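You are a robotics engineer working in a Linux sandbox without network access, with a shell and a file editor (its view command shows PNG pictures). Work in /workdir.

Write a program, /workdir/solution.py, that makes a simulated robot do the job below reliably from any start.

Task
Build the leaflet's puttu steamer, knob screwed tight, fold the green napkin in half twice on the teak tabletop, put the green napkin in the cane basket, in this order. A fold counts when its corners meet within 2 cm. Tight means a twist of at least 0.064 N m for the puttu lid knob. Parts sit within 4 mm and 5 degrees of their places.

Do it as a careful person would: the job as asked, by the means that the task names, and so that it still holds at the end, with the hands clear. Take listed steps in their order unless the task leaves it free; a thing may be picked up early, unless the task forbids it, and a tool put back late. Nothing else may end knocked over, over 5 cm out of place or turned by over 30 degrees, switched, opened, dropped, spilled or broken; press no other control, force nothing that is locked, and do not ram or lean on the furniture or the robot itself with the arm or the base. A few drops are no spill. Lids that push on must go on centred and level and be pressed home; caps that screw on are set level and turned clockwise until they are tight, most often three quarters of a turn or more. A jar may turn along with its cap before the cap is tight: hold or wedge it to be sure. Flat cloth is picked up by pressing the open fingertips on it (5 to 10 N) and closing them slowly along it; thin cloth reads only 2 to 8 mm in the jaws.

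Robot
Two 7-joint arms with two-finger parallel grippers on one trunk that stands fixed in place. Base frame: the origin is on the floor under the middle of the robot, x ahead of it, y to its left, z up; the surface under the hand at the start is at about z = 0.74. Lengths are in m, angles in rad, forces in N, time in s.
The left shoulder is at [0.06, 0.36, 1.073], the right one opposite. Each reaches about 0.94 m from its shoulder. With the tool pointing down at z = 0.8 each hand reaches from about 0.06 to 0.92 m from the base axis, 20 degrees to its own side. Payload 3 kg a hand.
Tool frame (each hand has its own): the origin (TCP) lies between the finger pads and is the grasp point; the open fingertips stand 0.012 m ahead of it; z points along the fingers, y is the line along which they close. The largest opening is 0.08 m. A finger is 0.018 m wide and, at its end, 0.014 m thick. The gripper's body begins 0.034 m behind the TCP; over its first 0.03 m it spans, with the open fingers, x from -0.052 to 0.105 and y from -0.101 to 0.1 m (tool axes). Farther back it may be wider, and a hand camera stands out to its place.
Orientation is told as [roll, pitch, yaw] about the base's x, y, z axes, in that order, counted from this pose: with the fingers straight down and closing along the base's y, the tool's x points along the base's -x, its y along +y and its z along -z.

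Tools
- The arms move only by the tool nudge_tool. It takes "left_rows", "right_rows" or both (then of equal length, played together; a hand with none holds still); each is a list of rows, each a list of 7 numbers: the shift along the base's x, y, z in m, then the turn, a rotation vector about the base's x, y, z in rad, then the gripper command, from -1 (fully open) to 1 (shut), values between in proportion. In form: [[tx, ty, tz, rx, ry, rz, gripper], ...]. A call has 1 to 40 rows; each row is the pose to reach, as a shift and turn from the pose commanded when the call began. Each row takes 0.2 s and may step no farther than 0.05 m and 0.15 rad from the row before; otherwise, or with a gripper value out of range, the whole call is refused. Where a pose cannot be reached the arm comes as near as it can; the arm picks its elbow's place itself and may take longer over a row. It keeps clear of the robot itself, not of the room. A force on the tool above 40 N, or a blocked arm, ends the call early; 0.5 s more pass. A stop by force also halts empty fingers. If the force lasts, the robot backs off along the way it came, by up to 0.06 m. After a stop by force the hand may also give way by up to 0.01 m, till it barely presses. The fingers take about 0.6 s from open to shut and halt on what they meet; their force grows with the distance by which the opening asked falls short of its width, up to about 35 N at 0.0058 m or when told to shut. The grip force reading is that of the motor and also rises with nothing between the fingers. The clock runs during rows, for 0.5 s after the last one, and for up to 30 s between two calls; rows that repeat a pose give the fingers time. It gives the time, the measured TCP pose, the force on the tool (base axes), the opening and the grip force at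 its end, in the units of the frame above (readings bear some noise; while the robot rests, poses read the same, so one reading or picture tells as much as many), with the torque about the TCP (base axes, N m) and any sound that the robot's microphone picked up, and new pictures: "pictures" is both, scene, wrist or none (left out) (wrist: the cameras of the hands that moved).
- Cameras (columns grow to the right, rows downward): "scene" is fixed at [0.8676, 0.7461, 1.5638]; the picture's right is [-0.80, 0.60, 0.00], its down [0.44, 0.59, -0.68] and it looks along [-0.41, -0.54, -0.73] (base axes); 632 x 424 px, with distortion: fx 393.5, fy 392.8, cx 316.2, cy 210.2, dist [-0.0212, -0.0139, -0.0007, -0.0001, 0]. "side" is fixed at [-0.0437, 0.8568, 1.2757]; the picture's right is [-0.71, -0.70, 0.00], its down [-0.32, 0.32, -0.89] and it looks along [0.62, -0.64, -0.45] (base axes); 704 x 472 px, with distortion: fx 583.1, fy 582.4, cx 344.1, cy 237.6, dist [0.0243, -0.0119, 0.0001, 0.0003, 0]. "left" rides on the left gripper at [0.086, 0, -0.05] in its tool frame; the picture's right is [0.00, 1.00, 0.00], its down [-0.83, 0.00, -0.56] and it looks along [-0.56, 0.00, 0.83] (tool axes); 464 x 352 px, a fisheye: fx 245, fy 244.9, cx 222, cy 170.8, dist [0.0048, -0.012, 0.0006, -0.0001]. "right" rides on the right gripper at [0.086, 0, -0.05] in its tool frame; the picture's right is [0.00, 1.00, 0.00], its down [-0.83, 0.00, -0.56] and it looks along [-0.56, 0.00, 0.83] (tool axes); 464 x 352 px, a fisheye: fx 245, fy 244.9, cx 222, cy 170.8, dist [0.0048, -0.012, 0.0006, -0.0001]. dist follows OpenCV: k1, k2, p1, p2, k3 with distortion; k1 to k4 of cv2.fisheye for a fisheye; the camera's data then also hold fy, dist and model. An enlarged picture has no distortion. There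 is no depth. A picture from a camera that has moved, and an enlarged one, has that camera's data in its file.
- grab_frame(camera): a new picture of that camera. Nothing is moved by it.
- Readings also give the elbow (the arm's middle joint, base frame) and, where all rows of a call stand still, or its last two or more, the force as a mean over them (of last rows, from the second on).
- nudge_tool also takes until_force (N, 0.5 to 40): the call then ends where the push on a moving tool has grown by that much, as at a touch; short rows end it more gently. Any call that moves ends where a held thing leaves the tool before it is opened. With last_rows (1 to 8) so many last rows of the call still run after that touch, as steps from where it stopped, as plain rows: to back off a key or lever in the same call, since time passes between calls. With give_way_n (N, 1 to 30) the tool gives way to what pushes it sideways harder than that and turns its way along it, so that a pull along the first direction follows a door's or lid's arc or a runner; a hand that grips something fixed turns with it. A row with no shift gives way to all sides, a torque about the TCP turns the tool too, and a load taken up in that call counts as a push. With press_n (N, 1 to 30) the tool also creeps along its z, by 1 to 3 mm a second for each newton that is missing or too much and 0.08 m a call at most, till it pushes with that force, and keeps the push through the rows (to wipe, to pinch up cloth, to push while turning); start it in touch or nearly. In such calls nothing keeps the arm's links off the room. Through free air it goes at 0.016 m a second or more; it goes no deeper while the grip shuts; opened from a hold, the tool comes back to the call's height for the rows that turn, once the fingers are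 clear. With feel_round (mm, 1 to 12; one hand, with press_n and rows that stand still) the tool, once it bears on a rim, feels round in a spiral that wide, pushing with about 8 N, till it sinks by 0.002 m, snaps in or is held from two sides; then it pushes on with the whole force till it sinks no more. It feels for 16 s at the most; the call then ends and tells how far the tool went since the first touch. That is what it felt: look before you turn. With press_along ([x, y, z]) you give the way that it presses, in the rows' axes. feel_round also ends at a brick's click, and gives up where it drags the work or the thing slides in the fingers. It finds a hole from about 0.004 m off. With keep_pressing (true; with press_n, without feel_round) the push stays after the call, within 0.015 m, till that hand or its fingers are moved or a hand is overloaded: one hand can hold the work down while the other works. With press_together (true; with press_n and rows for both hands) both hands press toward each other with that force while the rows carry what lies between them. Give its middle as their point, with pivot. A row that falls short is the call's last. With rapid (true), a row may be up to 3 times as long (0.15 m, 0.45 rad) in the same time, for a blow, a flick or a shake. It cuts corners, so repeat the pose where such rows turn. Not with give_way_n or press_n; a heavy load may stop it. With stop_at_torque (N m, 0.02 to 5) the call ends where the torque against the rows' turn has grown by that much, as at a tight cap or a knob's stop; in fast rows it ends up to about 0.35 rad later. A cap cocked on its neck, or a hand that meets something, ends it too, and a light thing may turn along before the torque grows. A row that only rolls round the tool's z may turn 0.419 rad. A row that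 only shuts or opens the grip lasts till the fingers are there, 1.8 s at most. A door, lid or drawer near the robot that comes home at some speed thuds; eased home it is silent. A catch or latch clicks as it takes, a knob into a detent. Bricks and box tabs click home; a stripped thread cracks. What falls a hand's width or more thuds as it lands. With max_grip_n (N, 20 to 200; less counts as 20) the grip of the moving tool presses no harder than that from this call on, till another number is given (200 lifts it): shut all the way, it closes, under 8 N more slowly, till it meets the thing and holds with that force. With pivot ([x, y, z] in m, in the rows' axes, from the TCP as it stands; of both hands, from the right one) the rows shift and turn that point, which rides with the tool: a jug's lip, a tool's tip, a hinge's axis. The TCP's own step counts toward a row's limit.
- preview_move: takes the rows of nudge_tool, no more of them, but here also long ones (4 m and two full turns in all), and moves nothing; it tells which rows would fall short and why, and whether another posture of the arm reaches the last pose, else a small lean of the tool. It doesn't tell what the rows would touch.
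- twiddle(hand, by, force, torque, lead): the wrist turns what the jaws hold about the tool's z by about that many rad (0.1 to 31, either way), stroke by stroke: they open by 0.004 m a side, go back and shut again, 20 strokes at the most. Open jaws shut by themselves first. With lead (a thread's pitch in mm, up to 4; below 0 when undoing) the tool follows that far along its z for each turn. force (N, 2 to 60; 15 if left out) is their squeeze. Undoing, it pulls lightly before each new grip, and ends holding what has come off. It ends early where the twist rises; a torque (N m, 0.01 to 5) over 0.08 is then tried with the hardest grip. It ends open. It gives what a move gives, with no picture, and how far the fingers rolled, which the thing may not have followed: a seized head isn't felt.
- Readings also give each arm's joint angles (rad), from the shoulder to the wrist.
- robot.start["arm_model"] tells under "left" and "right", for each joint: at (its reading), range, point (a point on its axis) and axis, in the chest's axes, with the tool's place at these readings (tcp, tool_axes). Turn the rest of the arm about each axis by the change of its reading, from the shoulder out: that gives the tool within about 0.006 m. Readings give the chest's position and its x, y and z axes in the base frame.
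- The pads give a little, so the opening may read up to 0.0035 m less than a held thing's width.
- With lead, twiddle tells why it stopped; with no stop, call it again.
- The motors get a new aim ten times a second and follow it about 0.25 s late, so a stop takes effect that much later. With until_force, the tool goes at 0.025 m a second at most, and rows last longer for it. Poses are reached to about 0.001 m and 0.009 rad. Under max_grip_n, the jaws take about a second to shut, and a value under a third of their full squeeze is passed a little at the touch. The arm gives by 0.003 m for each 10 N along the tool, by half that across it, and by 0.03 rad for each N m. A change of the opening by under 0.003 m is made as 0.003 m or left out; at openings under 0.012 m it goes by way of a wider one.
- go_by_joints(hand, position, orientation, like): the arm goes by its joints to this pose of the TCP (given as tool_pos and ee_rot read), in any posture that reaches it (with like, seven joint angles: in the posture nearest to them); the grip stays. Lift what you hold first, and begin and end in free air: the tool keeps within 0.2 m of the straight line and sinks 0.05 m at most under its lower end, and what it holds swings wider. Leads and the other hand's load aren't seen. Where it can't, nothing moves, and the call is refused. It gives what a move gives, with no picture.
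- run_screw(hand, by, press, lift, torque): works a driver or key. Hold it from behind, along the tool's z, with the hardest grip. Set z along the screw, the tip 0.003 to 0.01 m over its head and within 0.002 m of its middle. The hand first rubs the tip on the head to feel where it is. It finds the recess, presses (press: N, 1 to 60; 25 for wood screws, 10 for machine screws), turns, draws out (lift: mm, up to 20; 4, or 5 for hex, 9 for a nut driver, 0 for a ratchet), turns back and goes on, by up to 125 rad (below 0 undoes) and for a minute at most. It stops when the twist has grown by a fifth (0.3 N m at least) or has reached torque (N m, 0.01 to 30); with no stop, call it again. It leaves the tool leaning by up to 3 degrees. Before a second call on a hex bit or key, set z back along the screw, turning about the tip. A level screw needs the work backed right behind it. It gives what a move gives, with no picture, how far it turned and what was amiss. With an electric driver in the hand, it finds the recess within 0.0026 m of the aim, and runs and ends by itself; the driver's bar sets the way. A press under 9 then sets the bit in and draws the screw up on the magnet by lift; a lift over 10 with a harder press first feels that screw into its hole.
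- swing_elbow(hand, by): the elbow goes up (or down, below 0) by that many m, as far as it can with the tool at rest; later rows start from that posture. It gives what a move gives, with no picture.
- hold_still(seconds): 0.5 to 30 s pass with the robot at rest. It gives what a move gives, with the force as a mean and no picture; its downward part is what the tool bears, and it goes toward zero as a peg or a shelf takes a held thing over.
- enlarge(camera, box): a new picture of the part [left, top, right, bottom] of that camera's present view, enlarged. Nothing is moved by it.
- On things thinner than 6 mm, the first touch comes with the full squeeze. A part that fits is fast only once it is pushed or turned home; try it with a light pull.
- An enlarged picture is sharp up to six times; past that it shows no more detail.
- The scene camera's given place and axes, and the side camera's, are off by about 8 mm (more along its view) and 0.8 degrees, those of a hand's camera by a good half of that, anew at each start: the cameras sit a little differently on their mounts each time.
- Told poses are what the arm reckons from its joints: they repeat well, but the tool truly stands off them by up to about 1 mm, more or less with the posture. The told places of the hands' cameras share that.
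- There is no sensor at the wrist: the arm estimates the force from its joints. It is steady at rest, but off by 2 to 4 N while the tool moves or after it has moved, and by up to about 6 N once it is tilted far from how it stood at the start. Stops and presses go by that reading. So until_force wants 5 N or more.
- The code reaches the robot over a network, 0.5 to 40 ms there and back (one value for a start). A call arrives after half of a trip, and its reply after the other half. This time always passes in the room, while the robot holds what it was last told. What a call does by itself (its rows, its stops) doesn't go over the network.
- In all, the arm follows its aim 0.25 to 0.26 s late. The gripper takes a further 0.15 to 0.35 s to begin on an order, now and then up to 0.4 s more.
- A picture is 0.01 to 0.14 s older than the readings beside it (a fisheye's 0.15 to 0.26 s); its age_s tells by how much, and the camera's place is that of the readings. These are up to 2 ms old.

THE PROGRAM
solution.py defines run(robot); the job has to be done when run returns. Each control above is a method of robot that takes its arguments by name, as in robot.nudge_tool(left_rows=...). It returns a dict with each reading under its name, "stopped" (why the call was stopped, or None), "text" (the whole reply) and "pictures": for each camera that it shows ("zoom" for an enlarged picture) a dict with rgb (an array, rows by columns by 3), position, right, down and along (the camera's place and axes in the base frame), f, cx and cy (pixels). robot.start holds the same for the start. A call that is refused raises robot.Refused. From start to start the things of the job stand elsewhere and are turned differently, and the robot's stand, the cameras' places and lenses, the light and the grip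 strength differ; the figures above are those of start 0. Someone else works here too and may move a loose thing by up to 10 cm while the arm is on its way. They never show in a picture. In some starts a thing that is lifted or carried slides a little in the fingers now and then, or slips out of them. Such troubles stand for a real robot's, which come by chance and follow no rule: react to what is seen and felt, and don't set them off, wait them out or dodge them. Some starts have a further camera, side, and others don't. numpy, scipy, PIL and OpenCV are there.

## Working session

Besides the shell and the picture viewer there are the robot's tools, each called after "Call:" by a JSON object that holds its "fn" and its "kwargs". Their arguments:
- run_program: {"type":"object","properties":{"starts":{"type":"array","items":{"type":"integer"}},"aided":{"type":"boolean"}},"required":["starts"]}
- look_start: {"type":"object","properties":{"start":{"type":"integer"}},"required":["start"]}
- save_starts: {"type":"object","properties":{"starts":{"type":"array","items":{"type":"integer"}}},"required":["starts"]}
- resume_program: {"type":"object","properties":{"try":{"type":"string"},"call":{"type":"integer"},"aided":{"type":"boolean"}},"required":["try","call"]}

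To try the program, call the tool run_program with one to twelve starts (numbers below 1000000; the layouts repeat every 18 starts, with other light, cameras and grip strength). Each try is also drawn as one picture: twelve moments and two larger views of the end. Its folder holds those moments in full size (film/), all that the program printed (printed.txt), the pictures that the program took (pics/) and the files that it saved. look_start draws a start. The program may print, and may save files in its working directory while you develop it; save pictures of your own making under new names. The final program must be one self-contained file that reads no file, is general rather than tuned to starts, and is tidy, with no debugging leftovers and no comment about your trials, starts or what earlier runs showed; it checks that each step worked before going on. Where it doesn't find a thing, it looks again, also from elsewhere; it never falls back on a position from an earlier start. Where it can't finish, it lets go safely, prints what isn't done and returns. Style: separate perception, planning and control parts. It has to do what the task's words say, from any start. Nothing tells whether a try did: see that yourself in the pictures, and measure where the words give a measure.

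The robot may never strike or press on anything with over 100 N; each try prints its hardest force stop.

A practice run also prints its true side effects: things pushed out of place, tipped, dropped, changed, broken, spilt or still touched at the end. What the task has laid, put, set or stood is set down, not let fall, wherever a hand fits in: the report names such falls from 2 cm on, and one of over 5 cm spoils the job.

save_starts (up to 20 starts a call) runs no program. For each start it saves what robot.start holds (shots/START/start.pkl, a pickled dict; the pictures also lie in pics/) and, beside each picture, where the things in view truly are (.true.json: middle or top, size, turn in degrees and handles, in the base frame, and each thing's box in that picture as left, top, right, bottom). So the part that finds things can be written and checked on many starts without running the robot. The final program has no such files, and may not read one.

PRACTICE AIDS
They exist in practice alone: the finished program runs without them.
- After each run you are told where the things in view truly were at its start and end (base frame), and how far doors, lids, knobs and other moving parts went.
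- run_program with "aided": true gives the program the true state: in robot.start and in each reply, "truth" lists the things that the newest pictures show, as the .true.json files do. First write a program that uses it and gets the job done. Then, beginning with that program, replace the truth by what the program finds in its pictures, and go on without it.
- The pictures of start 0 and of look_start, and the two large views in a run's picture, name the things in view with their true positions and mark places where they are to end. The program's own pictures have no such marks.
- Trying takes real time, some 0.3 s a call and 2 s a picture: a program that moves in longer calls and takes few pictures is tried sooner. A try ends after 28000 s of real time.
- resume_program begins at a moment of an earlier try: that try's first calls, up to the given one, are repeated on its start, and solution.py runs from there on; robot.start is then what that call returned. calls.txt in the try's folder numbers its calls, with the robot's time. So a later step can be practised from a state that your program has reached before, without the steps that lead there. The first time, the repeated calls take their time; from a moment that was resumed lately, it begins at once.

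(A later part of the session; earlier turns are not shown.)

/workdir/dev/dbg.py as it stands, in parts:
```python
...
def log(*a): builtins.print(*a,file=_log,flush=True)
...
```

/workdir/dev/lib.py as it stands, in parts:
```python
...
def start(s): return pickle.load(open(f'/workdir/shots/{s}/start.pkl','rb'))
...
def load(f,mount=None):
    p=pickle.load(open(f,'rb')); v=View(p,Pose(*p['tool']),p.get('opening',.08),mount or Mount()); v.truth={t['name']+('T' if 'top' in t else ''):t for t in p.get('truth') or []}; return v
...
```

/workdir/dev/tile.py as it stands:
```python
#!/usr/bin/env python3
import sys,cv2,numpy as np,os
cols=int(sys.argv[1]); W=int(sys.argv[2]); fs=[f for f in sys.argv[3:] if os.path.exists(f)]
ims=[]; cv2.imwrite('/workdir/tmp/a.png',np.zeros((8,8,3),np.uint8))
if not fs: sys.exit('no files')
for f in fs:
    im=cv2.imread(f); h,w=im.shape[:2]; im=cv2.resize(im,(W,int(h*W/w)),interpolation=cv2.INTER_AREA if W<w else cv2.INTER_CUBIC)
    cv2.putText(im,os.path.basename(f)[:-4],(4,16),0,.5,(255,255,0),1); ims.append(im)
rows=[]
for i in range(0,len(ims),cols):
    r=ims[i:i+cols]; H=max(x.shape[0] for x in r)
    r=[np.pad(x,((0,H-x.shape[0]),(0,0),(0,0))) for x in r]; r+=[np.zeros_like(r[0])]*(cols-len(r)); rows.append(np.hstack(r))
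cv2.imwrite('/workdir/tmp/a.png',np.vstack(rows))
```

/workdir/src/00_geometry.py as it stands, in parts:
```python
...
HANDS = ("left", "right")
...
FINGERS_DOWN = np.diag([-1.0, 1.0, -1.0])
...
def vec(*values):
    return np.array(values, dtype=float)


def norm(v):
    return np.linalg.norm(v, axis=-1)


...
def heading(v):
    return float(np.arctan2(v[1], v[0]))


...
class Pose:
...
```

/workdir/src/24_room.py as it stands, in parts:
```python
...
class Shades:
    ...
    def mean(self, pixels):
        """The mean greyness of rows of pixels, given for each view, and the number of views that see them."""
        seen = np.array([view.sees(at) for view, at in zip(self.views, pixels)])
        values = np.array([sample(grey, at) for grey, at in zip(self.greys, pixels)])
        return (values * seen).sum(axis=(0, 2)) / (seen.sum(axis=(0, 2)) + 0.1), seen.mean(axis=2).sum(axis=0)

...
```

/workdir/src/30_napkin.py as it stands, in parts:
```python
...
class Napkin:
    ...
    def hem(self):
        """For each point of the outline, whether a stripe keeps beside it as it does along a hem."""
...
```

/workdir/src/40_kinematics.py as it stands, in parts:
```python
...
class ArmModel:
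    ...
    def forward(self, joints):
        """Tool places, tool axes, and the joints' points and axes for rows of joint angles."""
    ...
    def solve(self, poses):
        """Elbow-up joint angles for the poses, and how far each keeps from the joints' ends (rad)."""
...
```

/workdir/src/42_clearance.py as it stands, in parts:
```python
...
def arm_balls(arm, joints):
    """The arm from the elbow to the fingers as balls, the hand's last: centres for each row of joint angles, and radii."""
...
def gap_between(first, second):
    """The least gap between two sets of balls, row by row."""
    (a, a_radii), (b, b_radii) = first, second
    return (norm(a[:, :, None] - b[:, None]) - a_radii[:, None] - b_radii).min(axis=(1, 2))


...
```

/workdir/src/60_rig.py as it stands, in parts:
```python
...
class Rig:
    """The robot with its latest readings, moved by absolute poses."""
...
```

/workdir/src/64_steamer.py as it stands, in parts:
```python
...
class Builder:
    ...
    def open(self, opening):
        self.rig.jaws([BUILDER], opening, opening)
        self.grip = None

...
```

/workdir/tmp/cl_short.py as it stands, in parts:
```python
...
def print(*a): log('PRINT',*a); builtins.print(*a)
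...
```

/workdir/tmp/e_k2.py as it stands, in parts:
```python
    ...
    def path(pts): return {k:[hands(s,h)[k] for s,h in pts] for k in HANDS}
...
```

```bash
cd /workdir; for r in 048 049 050 051 052; do cut -c1-200 runs/${r}_start145/log.txt; done; python dev/tile.py 8 240 $(for r in 048 049 050 051 052; do for n in na nb fa fb; do echo runs/${r}_start145/${n}l.png; done; done)
```

```text
(-0.012, 0.034, 0.03, 8, 1)
n over x [0, 5] y [-3, 3] z [1, 4] | z 16.9 w 46.0 F [ 0.9  0.7 -0.3] T -0.01
n down x [0, 5] y [-3, 3] z [1, 3] | z 13.0 w 46.0 F [-0.1  0.3  8.1] T 0.03
  #9 t=190.8 nudge_tool stopped in row 3 (left hand): the force on the tool passed its limit at 40 N (the readings are from after the stop); the commanded pose is now the measured one
n 22 x [-5, 5] y [-3, -4] z [0, 18] | z 14.1 w 20.0 F [ 1.5 -0.4  2. ] T 0.02
n shut x [4, 21] y [-2, -1] z [0, 4] | z 13.7 w 2.0 F [-0.8  0.8 10.6] T 0.24
n up x [-3, 21] y [-3, 0] z [1, 42] | z 52.0 w 2.0 F [ 1.4  0.4 -0.6] T 0.06
f over x [0, 1] y [4, -4] z [3, 6] | z 16.7 w 46.0 F [ 2.3 -0.6 -1.1] T -0.08
f down x [-1, 0] y [4, -4] z [3, 7] | z 13.3 w 46.0 F [ 0.5 -0.1  7.2] T -0.11
f 22 x [12, 11] y [10, -3] z [14, 21] | z 13.4 w 20.0 F [3.6 0.1 6.2] T -0.07
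f shut x [28, 28] y [9, -1] z [15, 27] | z 13.5 w 8.3 F [2.8 1.4 8.4] T -0.01
f up x [7, 35] y [3, -4] z [18, 58] | z 48.5 w 8.3 F [ 1.2  1.  -1.4] T -0.02
end t 203.8 real 78
(0.009, 0.045, 0, 8, 1)
n over x [-5, 0] y [-3, 3] z [1, 1] | z 16.9 w 35.5 F [0.9 0.6 0.1] T 0.01
  #7 t=189.7 nudge_tool stopped in row 5 (left hand): the force on the tool passed its limit at 40 N (the readings are from after the stop); the commanded pose is now the measured one
n down x [-5, 1] y [-3, 3] z [1, 1] | z 14.9 w 35.5 F [ 2.5 -1.4  1.1] T 0.00
n 19 x [11, 14] y [-4, 1] z [0, 3] | z 13.9 w 19.2 F [-0.3  0.2 13.5] T 0.09
n shut x [27, 29] y [2, 0] z [1, 1] | z 14.0 w 2.0 F [0.9 0.9 4.4] T 0.01
n up x [11, 26] y [3, -6] z [1, 33] | z 51.7 w 2.0 F [ 0.7 -1.3 -1.1] T -0.08
f over x [-1, -1] y [4, -5] z [2, 5] | z 16.0 w 36.0 F [ 1.   0.3 -0.3] T 0.07
f down x [-2, -2] y [4, -4] z [0, 5] | z 13.8 w 36.2 F [-0.4 -0.4  8.5] T -0.16
f 19 x [14, 14] y [5, -5] z [0, 2] | z 13.9 w 19.0 F [3.7 0.  8. ] T -0.14
f shut x [30, 27] y [5, -5] z [0, 2] | z 14.0 w 2.5 F [4.3 1.3 8.2] T -0.12
f up x [37, 29] y [0, -5] z [25, 31] | z 49.3 w 2.5 F [ 1.2  0.9 -0.2] T 0.21
end t 204.4 real 97
(0.009, 0.059, 0, 8, 0)
n over x [-6, 0] y [-3, 3] z [1, 1] | z 16.0 w 50.0 F [ 1.8  0.  -0.2] T 0.16
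  #7 t=190.0 nudge_tool stopped in row 6 (left hand): the force on the tool passed its limit at 40 N (the readings are from after the stop); the commanded pose is now the measured one
n down x [-5, 0] y [-3, 4] z [0, 1] | z 14.5 w 50.0 F [ 2.5 -0.9  0.3] T 0.06
n 23 x [10, 15] y [-3, 1] z [0, 4] | z 14.0 w 20.8 F [-0.2  0.4  8.8] T -0.19
n shut x [23, 22] y [0, 2] z [0, 2] | z 13.8 w 3.5 F [-0.6  1.3  6.9] T -0.17
n up x [29, 19] y [2, 1] z [27, 38] | z 51.3 w 3.5 F [ 2.1 -0.6 -1.6] T 0.05
f over x [-1, 0] y [4, -4] z [3, 6] | z 17.1 w 50.5 F [ 0.3 -0.8  0.9] T 0.13
f down x [-2, -2] y [4, -4] z [1, 5] | z 14.0 w 50.3 F [1.8 0.  7.2] T -0.20
f 23 x [13, 14] y [4, -4] z [0, 2] | z 13.9 w 20.3 F [-0.5 -0.5  7.7] T -0.08
f shut x [16, 15] y [4, -5] z [0, 2] | z 14.2 w 9.2 F [ 1.9 -0.7  5.4] T 0.01
f up x [27, 15] y [5, 5] z [19, 26] | z 49.2 w 3.0 F [ 1.5  0.3 -0.9] T -0.19
end t 220.7 real 207
(0.009, 0.045, 0, 16, 1)
n over x [-5, 0] y [-3, 3] z [1, 1] | z 16.9 w 35.5 F [0.9 0.6 0.1] T 0.01
  #7 t=189.6 nudge_tool stopped in row 4 (left hand): the force on the tool passed its limit at 40 N (the readings are from after the stop); the commanded pose is now the measured one
n down x [-5, 0] y [-3, 3] z [0, 1] | z 14.0 w 35.5 F [ 0.3 -1.2  6. ] T -0.03
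  #9 t=191.3 nudge_tool stopped in row 3 (left hand): the force on the tool passed its limit at 40 N (the readings are from after the stop); the commanded pose is now the measured one
n 19 x [8, 12] y [-5, 1] z [1, 2] | z 14.7 w 19.8 F [0.4 1.  1.6] T -0.05
  #12 t=191.9 nudge_tool stopped in row 1 (left hand): the force on the tool passed its limit at 40 N (the readings are from after the stop); the commanded pose is now the measured one
n shut x [18, 16] y [2, 0] z [1, 1] | z 14.2 w 12.0 F [0.7 0.3 2.5] T 0.20
n up x [4, 28] y [2, 0] z [1, 28] | z 53.4 w 2.0 F [ 1.7  0.7 -0.3] T 0.04
f over x [-7, 0] y [8, -8] z [3, 5] | z 16.2 w 36.0 F [1.5 0.1 1.1] T 0.03
f down x [-8, -2] y [8, -8] z [0, 3] | z 14.1 w 36.0 F [-2.2 -0.1 16.2] T -0.17
f 19 x [-6, 12] y [8, -8] z [2, 2] | z 13.8 w 18.7 F [ 4.  -0.5 14.9] T -0.14
f shut x [-2, 26] y [7, -9] z [3, 4] | z 13.9 w 2.0 F [ 6.   1.1 15.2] T -0.20
f up x [-6, 31] y [7, -8] z [2, 21] | z 44.5 w 2.0 F [ 1.8  0.6 -0.9] T 0.06
end t 204.3 real 102
(-0.012, 0.034, 0.015, 16, 1)
n over x [0, 5] y [-3, 3] z [1, 4] | z 16.3 w 46.0 F [ 1.5  0.5 -0.2] T 0.07
  #7 t=189.8 nudge_tool stopped in row 6 (left hand): the force on the tool passed its limit at 40 N (the readings are from after the stop); the commanded pose is now the measured one
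n down x [0, 5] y [-2, 3] z [1, 1] | z 13.9 w 46.0 F [0.5 1.1 1.4] T -0.14
  #9 t=190.4 nudge_tool stopped in row 1 (left hand): the force on the tool passed its limit at 40 N (the readings are from after the stop); the commanded pose is now the measured one
n 22 x [-4, 1] y [-3, 3] z [1, 1] | z 13.5 w 38.0 F [1.  0.5 2.7] T -0.19
n shut x [23, 22] y [-4, 1] z [0, 4] | z 13.5 w 3.5 F [-5.1  0.2 21. ] T -0.06
n up x [23, 22] y [-3, 2] z [36, 40] | z 49.5 w 3.5 F [ 1.3 -0.2 -0.7] T -0.05
f over x [0, 0] y [4, -4] z [3, 6] | z 16.4 w 45.5 F [0.7 0.7 0. ] T 0.03
f down x [0, 0] y [4, -4] z [3, 7] | z 13.2 w 46.2 F [-2.5  0.4 16.2] T -0.55
f 22 x [9, 29] y [9, 16] z [13, 15] | z 13.5 w 22.0 F [ 4.5  1.5 13.4] T 0.09
f shut x [28, 31] y [11, 17] z [17, 25] | z 13.5 w 5.0 F [ 5.3  0.1 14.3] T -0.15
f up x [34, 35] y [8, 16] z [47, 57] | z 44.0 w 2.2 F [ 1.6  0.3 -0.4] T 0.04
end t 204.0 real 102
```

```bash
cd /workdir
cat dev/t_chain.py; cat src/40_kinematics.py; cat > dev/t_gap.py <<'E'
import sys,re,glob,pickle; sys.path.insert(0,'/workdir')
exec(''.join(open(f).read() for f in sorted(glob.glob('/workdir/src/*.py'))))
st=pickle.load(open(glob.glob('/workdir/shots/*/start.pkl')[0],'rb'))
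class Rb: start=st
arms=Rig(Rb).arms
rows=[]
for d in sorted(glob.glob('/workdir/runs/04[56]_start*')):
    bad={int(m) for m in re.findall(r'#(\d+) t=.*would meet the other arm',open(d+'/log.txt').read())}
    for l in open(d+'/trace.txt'):
        m=re.findall(r'([lr]) p (\[.*?\]) r (\[.*?\])',l)
        if len(m)==2:
            n=int(l.split()[0][1:]); P={h:Pose(np.array(eval(p)),Rotation.from_euler('xyz',eval(r)).as_matrix()@FINGERS_DOWN) for h,(_,p,r) in zip(HANDS,m)}
            rows.append((d[-12:],n,n in bad,P))
J={h:arms[h].solve([r[3][h] for r in rows])[0] for h in HANDS}
(a,ra),(b,rb)=(arm_balls(arms[h],J[h]) for h in HANDS)
G=norm(a[:,:,None]-b[:,None])-ra[:,None]-rb
g=G.min(axis=(1,2)); pickle.dump([(r[0],r[1],r[2],{h:(p.p,p.R) for h,p in r[3].items()}) for r in rows],open('/workdir/tmp/gaps.pkl','wb'))
last=None
for i in np.argsort(g):
    r=rows[i]
    key=(r[0],r[1]//14,r[2])
    if r[2] or g[i]<-.012:
        if key==last: continue
        last=key; d=r[3]['left'].p-r[3]['right'].p
        print(r[0],r[1],'BAD' if r[2] else 'ok ','gap %.3f'%g[i],np.unravel_index(G[i].argmin(),G[i].shape),'mid',np.round((r[3]['left'].p+r[3]['right'].p)/2,2),'sep %.3f dir %.0f'%(norm(d),np.degrees(heading(d))))
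print(len(rows),np.percentile(g,[1,5,10,25,50]))
E
python dev/t_gap.py | sed 's/np.int64//g' | head -70
```

```text
# ideal planning chain per layout
exec(open('/workdir/dev/t_lays.py').read().split("if __name__")[0])
def rooms():
    out={}
    for f in sorted(glob.glob('/workdir/runs/04[2-9]_start*/')+glob.glob('/workdir/runs/03[9]_start*/')):
        k=int(f.split('start')[1][:-1])%18
        for g in sorted(glob.glob(f+'*.vw'))[::-1]:
            if k in out: break
            T=pickle.load(open(g,'rb'))['truth']
            if all(n in T for n in('teak tabletopT','yellow prep board','cane basket','puttu steamer leaflet','puttu pot')): out[k]=T
    return out
if not os.path.exists('/workdir/tmp/rooms.pkl'): pickle.dump(rooms(),open('/workdir/tmp/rooms.pkl','wb'))
RO=pickle.load(open('/workdir/tmp/rooms.pkl','rb'))
class ISheet:
    def __init__(s,f,faults=(0,0,0,0)): s.frame=f; s.faults=np.array(faults,bool)
    def place(s,c): return s.frame@np.insert(np.array(c,float),2,0,axis=-1)
    def shortfall(s,c): return np.zeros(len(c))+.003
class INap:
    def __init__(s,end,l,w):
        t=np.linspace(0,1,40,endpoint=False)[:,None]; c=np.array([(.02,-w/2,0),(.02,w/2,0),(.02-l,w/2,0),(.02-l,-w/2,0)])
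        s.outline=end@np.concatenate([c[i]+t*(c[(i+1)%4]-c[i]) for i in range(4)])
    def middle_between(s,a,b): return (a+b)/2
D=lambda q:np.degrees(heading(q.R[:,0]))
def show(tag,C,R):
    if C is None: return tag+' NONE'
    return '%s %.0f>%.0f(%.2f,%.2f)%s m%.1f e%.1f'%(tag,D(C.hang.edge),D(C.lay.end),C.lay.end.p[0]-R.front,C.lay.end.p[1],'P'*C.lay.plough,C.lay.merit,pick_eases(C.space,[C.hang],C.sides)[0])
def after_hem(C): return ISheet(C.lay.end@frame(vec(.013-HALF,0,0),0),(1,1,0,0))
def one(k):
    T=RO[k]; R=room_of(T); arms=Rig(FakeRobot(0)).arms; R.parts={}; site=building_site(Space(arms,R)) if 0 else None
    R.parts={POT:Pose(at_height(R.board.p+vec(.0,.25,0),TABLE),np.eye(3))}; S=Space(arms,R)
    lane=(R.basket.p[1]+R.board.p[1])/2; out=['%2d X0 %.3f lane %.2f w %.2f:'%(k,R.front,lane,R.board.p[1]-R.basket.p[1]-.255)]
    h=hang_between(vec(R.front+.12,lane-.125,0),vec(R.front+.12,lane+.125,0),HEM_HANG_LENGTH,NAPKIN_SIDE)
    C=plan_relaying(S,[h]); out.append(show('hem',C,R))
    for n in range(3):
        if C is None: break
        sh=after_hem(C); F=plan_first_fold(S,sh); line=['\n     '+show('f1',F,R)]
        if F:
            F2=plan_second_fold(S,INap(F.lay.end,HALF,NAPKIN_SIDE)); line.append(show('f2',F2,R))
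            if F2: line.append(show('st',plan_stowing(S,INap(F2.lay.end,HALF+.003,HALF),F2.lay.end),R))
        C=plan_smoothing(S,sh,[replace(C.hang,edge=C.lay.end)]); line.append('|| '+show('hem',C,R)); out+=line
    return ' '.join(out)
if __name__=='__main__':
    import multiprocessing as mp
    ks=[int(a) for a in sys.argv[1:]] or sorted(RO)
    for r in mp.Pool(2).imap(one,ks): print(r,flush=True)
# ---------------------------------------------------------------------------
# Planning: reach
# ---------------------------------------------------------------------------

class ArmModel:
    """Forward and inverse kinematics of one arm, for many poses at once."""

    def __init__(self, model, chest):
        self.reference = np.array(model["at"])
        self.low, self.high = np.array(model["range"]).T
        self.points = chest @ np.array(model["point"])
        self.axes = unit(np.array(model["axis"]) @ chest.R.T)
        self.tool = chest @ Pose(np.array(model["tcp"]), Rotation.from_matrix(np.array(model["tool_axes"]).T).as_matrix())
        self.shoulder = self.points[0]
        self.handed = np.sign(self.axes[0, 2])

    def azimuth(self, point):
        return heading(point - self.shoulder)

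    def forward(self, joints):
        """Tool places, tool axes, and the joints' points and axes for rows of joint angles."""
        count = len(joints)
        R, p = np.tile(np.eye(3), (count, 1, 1)), np.zeros((count, 3))
        points, axes = np.empty((count, 7, 3)), np.empty((count, 7, 3))
        for j in range(7):
            points[:, j], axes[:, j] = R @ self.points[j] + p, R @ self.axes[j]
            R = R @ turn(np.outer(joints[:, j] - self.reference[j], self.axes[j]))
            p = points[:, j] - R @ self.points[j]
        return R @ self.tool.p + p, R @ self.tool.R, points, axes

    def solve(self, poses):
        """Elbow-up joint angles for the poses, and how far each keeps from the joints' ends (rad)."""
        goal_p, goal_R = np.array([q.p for q in poses]), np.array([q.R for q in poses])
        wrist = goal_p - 0.2 * goal_R[:, :, 2] - self.shoulder
        azimuth = np.arctan2(wrist[:, 1], wrist[:, 0])
        yaw = np.arctan2(-goal_R[:, 1, 0] - goal_R[:, 0, 1], goal_R[:, 1, 1] - goal_R[:, 0, 0])
        middle = (self.low + self.high) / 2
        joints = np.tile(vec(0, 0.4, 0, 2.0, 0, 0.75, 0), (len(poses), 1))
        joints[:, 0] = self.handed * azimuth
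        joints[:, 6] = middle[6] + wrap(self.handed * (azimuth - yaw) - middle[6])
        for step in range(30):
            p, R, points, axes = self.forward(joints)
            error = np.c_[goal_p - p, 0.3 * turn_vector(goal_R @ R.transpose(0, 2, 1))]
            J = np.concatenate([np.cross(axes, p[:, None] - points), 0.3 * axes], axis=2)
            J[:, 2] *= 0.0 if step < 22 else 0.5
            change = (J @ np.linalg.solve(J.transpose(0, 2, 1) @ J + 3e-4 * np.eye(6), error[..., None]))[..., 0]
            change *= np.minimum(1.0, 0.4 / np.maximum(np.abs(change).max(axis=1), 1e-9))[:, None]
            joints = np.clip(joints + change, self.low, self.high)
        room = np.minimum(joints - self.low, self.high - joints)
        room[:, 3] = np.minimum(self.high[3] - joints[:, 3], (joints[:, 3] - 0.55) / 2)
        return joints, np.where(norm(error) < 0.002, room.min(axis=1), -norm(error))

    def yaw(self, joints):
        """About how far the tool is turned round the vertical, counting whole turns."""
        return self.handed * (joints[..., 0] - joints[..., 6])


045_start128 312 ok  gap -0.045 ((0), (6)) mid [0.53 0.34 0.82] sep 0.227 dir 8
045_start130 403 BAD gap -0.036 ((9), (5)) mid [0.46 0.25 1.05] sep 0.194 dir 180
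045_start128 308 ok  gap -0.034 ((4), (8)) mid [ 0.59 -0.11  1.11] sep 0.225 dir 8
046_start148 136 ok  gap -0.034 ((0), (6)) mid [0.5  0.24 0.8 ] sep 0.239 dir -7
045_start128 309 ok  gap -0.033 ((4), (8)) mid [ 0.59 -0.11  1.11] sep 0.227 dir 8
046_start148 129 ok  gap -0.031 ((4), (7)) mid [ 0.44 -0.18  1.11] sep 0.237 dir -7
045_start128 313 ok  gap -0.029 ((1), (6)) mid [0.53 0.34 0.9 ] sep 0.306 dir 8
045_start131 311 ok  gap -0.029 ((1), (6)) mid [0.71 0.17 0.75] sep 0.247 dir 8
046_start148 131 ok  gap -0.027 ((0), (6)) mid [0.5  0.22 0.76] sep 0.239 dir -7
045_start131 309 ok  gap -0.027 ((1), (6)) mid [0.71 0.17 0.81] sep 0.249 dir 9
046_start148 135 ok  gap -0.026 ((0), (6)) mid [0.5  0.24 0.75] sep 0.238 dir -7
045_start143 511 BAD gap -0.024 ((0), (6)) mid [0.49 0.3  0.97] sep 0.193 dir 21
046_start148 128 ok  gap -0.022 ((4), (7)) mid [ 0.45 -0.18  1.1 ] sep 0.236 dir -2
045_start131 313 BAD gap -0.021 ((0), (8)) mid [0.71 0.17 1.05] sep 0.250 dir 9
045_start143 507 ok  gap -0.021 ((0), (6)) mid [0.49 0.3  0.81] sep 0.191 dir 20
045_start136 304 ok  gap -0.020 ((0), (6)) mid [0.73 0.23 0.76] sep 0.150 dir 21
045_start128 307 ok  gap -0.019 ((0), (6)) mid [0.61 0.15 0.75] sep 0.225 dir 11
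045_start143 379 ok  gap -0.018 ((0), (6)) mid [0.47 0.33 0.81] sep 0.252 dir -0
045_start136 467 ok  gap -0.018 ((1), (6)) mid [0.58 0.04 0.81] sep 0.255 dir -6
045_start143 512 BAD gap -0.018 ((0), (6)) mid [0.48 0.3  0.98] sep 0.186 dir 25
045_start128 304 ok  gap -0.018 ((0), (6)) mid [0.61 0.15 0.81] sep 0.225 dir 12
045_start142 413 ok  gap -0.017 ((4), (5)) mid [0.36 0.06 0.75] sep 0.171 dir 95
045_start128 305 ok  gap -0.017 ((0), (6)) mid [0.61 0.15 0.76] sep 0.226 dir 11
045_start136 355 ok  gap -0.017 ((0), (6)) mid [0.6  0.08 0.84] sep 0.251 dir 4
045_start142 412 ok  gap -0.016 ((4), (5)) mid [0.36 0.06 0.75] sep 0.171 dir 95
045_start136 301 ok  gap -0.016 ((0), (6)) mid [0.73 0.23 0.81] sep 0.154 dir 21
046_start156 91 ok  gap -0.016 ((4), (5)) mid [0.47 0.01 0.76] sep 0.131 dir 117
045_start139 349 ok  gap -0.016 ((0), (6)) mid [ 0.49 -0.02  0.81] sep 0.231 dir -10
045_start136 302 ok  gap -0.016 ((0), (6)) mid [0.73 0.23 0.76] sep 0.152 dir 22
045_start136 470 ok  gap -0.015 ((0), (6)) mid [0.58 0.04 0.75] sep 0.254 dir -6
046_start148 137 ok  gap -0.015 ((1), (6)) mid [0.5  0.24 0.88] sep 0.318 dir -7
045_start143 514 ok  gap -0.014 ((0), (6)) mid [0.49 0.3  0.77] sep 0.192 dir 21
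046_start156 90 ok  gap -0.014 ((4), (5)) mid [0.47 0.02 0.75] sep 0.132 dir 117
045_start143 508 ok  gap -0.013 ((0), (6)) mid [0.49 0.3  0.76] sep 0.192 dir 20
045_start136 469 ok  gap -0.013 ((0), (6)) mid [0.58 0.04 0.75] sep 0.254 dir -6
045_start143 509 ok  gap -0.013 ((0), (6)) mid [0.49 0.3  0.75] sep 0.191 dir 20
045_start139 350 ok  gap -0.013 ((0), (6)) mid [ 0.49 -0.02  0.76] sep 0.232 dir -10
046_start153 111 ok  gap -0.013 ((0), (6)) mid [0.6  0.22 0.81] sep 0.224 dir 21
045_start142 411 ok  gap -0.013 ((4), (5)) mid [0.36 0.06 0.76] sep 0.172 dir 95
045_start139 352 ok  gap -0.013 ((0), (6)) mid [ 0.49 -0.02  0.75] sep 0.233 dir -11
046_start148 55 BAD gap -0.007 ((12), (5)) mid [0.51 0.27 1.1 ] sep 0.214 dir 172
045_start143 476 BAD gap -0.006 ((4), (5)) mid [0.32 0.12 0.8 ] sep 0.123 dir 93
046_start148 111 BAD gap -0.006 ((4), (7)) mid [0.58 0.13 1.08] sep 0.129 dir 29
045_start129 412 BAD gap -0.006 ((9), (5)) mid [0.47 0.17 1.06] sep 0.236 dir 176
046_start147 167 BAD gap -0.002 ((7), (5)) mid [ 0.46 -0.3   0.9 ] sep 0.149 dir 101
046_start161 180 BAD gap -0.000 ((6), (5)) mid [ 0.33 -0.18  0.92] sep 0.147 dir 91
046_start153 78 BAD gap 0.001 ((6), (5)) mid [0.5  0.21 0.85] sep 0.162 dir 171
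046_start161 184 BAD gap 0.002 ((6), (5)) mid [ 0.32 -0.18  0.92] sep 0.161 dir 87
045_start129 411 BAD gap 0.003 ((9), (5)) mid [0.48 0.17 1.06] sep 0.253 dir 179
046_start147 57 BAD gap 0.004 ((6), (5)) mid [0.62 0.01 0.8 ] sep 0.223 dir 163
046_start157 107 BAD gap 0.005 ((6), (0)) mid [ 0.6  -0.03  0.82] sep 0.175 dir 169
045_start138 647 BAD gap 0.006 ((6), (1)) mid [ 0.58 -0.02  0.83] sep 0.298 dir -177
046_start160 55 BAD gap 0.007 ((6), (5)) mid [ 0.57 -0.04  0.96] sep 0.237 dir 160
046_start156 38 BAD gap 0.008 ((12), (5)) mid [0.63 0.19 1.09] sep 0.131 dir 151
046_start148 150 BAD gap 0.009 ((6), (0)) mid [ 0.49 -0.08  0.93] sep 0.255 dir 176
046_start153 77 BAD gap 0.009 ((6), (5)) mid [0.51 0.21 0.83] sep 0.172 dir 174
046_start147 53 BAD gap 0.013 ((7), (5)) mid [0.62 0.01 0.81] sep 0.224 dir 163
046_start157 96 BAD gap 0.016 ((6), (5)) mid [ 0.59 -0.01  0.96] sep 0.256 dir 168
045_start143 445 BAD gap 0.018 ((6), (0)) mid [ 0.4  -0.23  0.97] sep 0.165 dir 152
046_start148 75 BAD gap 0.025 ((7), (5)) mid [ 0.46 -0.06  1.1 ] sep 0.235 dir 164
1878 [-0.02164847 -0.00504163  0.00565779  0.02205349  0.05627826]
```

```bash
cd /workdir && cat > dev/t_gap2.py <<'E'
import sys,re,glob,pickle
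exec(''.join(open(f).read() for f in sorted(glob.glob('/workdir/src/*.py'))))
st=pickle.load(open(glob.glob('/workdir/shots/*/start.pkl')[0],'rb'))
class Rb: start=st
arms=Rig(Rb).arms; rows=pickle.load(open('/workdir/tmp/gaps.pkl','rb')); bad=np.array([r[2] for r in rows])
keep=np.array([r[2] or not any(q[2] and q[0]==r[0] and abs(q[1]-r[1])<4 for q in rows if q[2]) for r in rows])
FW={h:arms[h].forward(arms[h].solve([Pose(*r[3][h]) for r in rows])[0]) for h in HANDS}
def balls(h,sp,sm,f0,f1,r0):
    p,R,points,axes=FW[h]; elbow,wrist,side=points[:,3],points[:,4],axes[:,5]
    B=[(wrist+share*(elbow-wrist)+o*side,r) for share,o,r in ((.25,f0,r0),(.5,f1,r0),(.75,0,.075),(1.,0,.075))]+[(wrist+way*side,.062) for way in (sm,sp)]
    B+=[(p+R@vec(*pl),r) for *pl,r in ((0, 0, -0.24, 0.055), (0, 0, -0.18, 0.055), (0, 0.035, -0.125, 0.05), (0, -0.035, -0.125, 0.05),(0, 0, -0.07, 0.038), (0, 0.07, -0.07, 0.038), (0, -0.07, -0.07, 0.038), (0.086, 0, -0.055, 0.026),(0, 0.03, -0.012, 0.022), (0, -0.03, -0.012, 0.022))]
    return np.stack([c for c,_ in B],1),np.array([r for _,r in B])
print({h:FW[h][3][0,5].round(2) for h in HANDS})
res=[]
for a in itertools.product((.05,.065,.08,.095),(-.05,-.025,0),(0,.03,.05,.07),(0,.02,.04),(.075,.06)):
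    g=gap_between(balls('left',*a),balls('right',*a)); t=np.percentile(g[bad],85)
    res.append((np.mean(g[~bad&keep]<t),a,t,g[bad].std(),g[bad].max()))
for r in sorted(res)[:8]: print(np.round(r[0],3),r[1],np.round(r[2:],3))
a=sorted(res)[0][1]; g=gap_between(balls('left',*a),balls('right',*a)); print(np.sort(g[bad]).round(3)); print(np.sort(g[~bad&keep])[:120:4].round(3))
for i in np.flatnonzero(bad):
    if g[i]>np.percentile(g[bad],70): r=rows[i]; d=r[3]['left'][0]-r[3]['right'][0]; print(r[0],r[1],g[i].round(3),np.round(r[3]['left'][0]-d/2,2),round(norm(d),3),round(np.degrees(heading(d))))
print([ (np.round(r[0],3),r[2]) for r in res if r[1]==(.05,-.05,0,0,.075)])
E
python dev/t_gap2.py
```

```text
{'left': array([0.78, 0.63, 0.04]), 'right': array([-0.26,  0.96,  0.12])}
0.02 (0.065, -0.025, 0.07, 0.04, 0.06) [-0.002  0.017  0.019]
0.021 (0.065, -0.025, 0.07, 0.02, 0.06) [-0.002  0.017  0.019]
0.022 (0.065, -0.025, 0.07, 0, 0.06) [-0.002  0.017  0.019]
0.023 (0.065, -0.025, 0.05, 0.02, 0.06) [0.003 0.014 0.019]
0.023 (0.065, -0.025, 0.05, 0.04, 0.075) [-0.002  0.016  0.019]
0.024 (0.05, 0, 0.05, 0.04, 0.06) [0.014 0.017 0.037]
0.024 (0.065, -0.025, 0.05, 0, 0.06) [0.003 0.014 0.019]
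0.024 (0.065, -0.025, 0.05, 0.04, 0.06) [0.003 0.014 0.019]
[-0.049 -0.045 -0.036 -0.034 -0.03  -0.029 -0.029 -0.024 -0.023 -0.021
 -0.021 -0.021 -0.019 -0.015 -0.013 -0.013 -0.012 -0.01  -0.01  -0.005
 -0.004 -0.004  0.001  0.014  0.015  0.019]
[-0.039 -0.023 -0.018 -0.014 -0.013 -0.012 -0.011 -0.009 -0.007 -0.002
 -0.001 -0.     0.     0.001  0.001  0.002  0.003  0.004  0.004  0.005
  0.005  0.006  0.006  0.007  0.008  0.008  0.009  0.009  0.01   0.01 ]
045_start129 411 -0.01 [0.48 0.17 1.06] 0.253 179
045_start131 313 -0.004 [0.71 0.17 1.05] 0.25 9
045_start143 476 -0.004 [0.32 0.12 0.8 ] 0.123 93
045_start143 511 0.019 [0.49 0.3  0.97] 0.193 21
045_start143 512 0.014 [0.48 0.3  0.98] 0.186 25
046_start148 111 0.015 [0.58 0.13 1.08] 0.129 29
046_start153 77 -0.005 [0.51 0.21 0.83] 0.172 174
046_start156 38 0.001 [0.63 0.19 1.09] 0.131 151
[(np.float64(0.172), np.float64(0.016255220408722515))]
```

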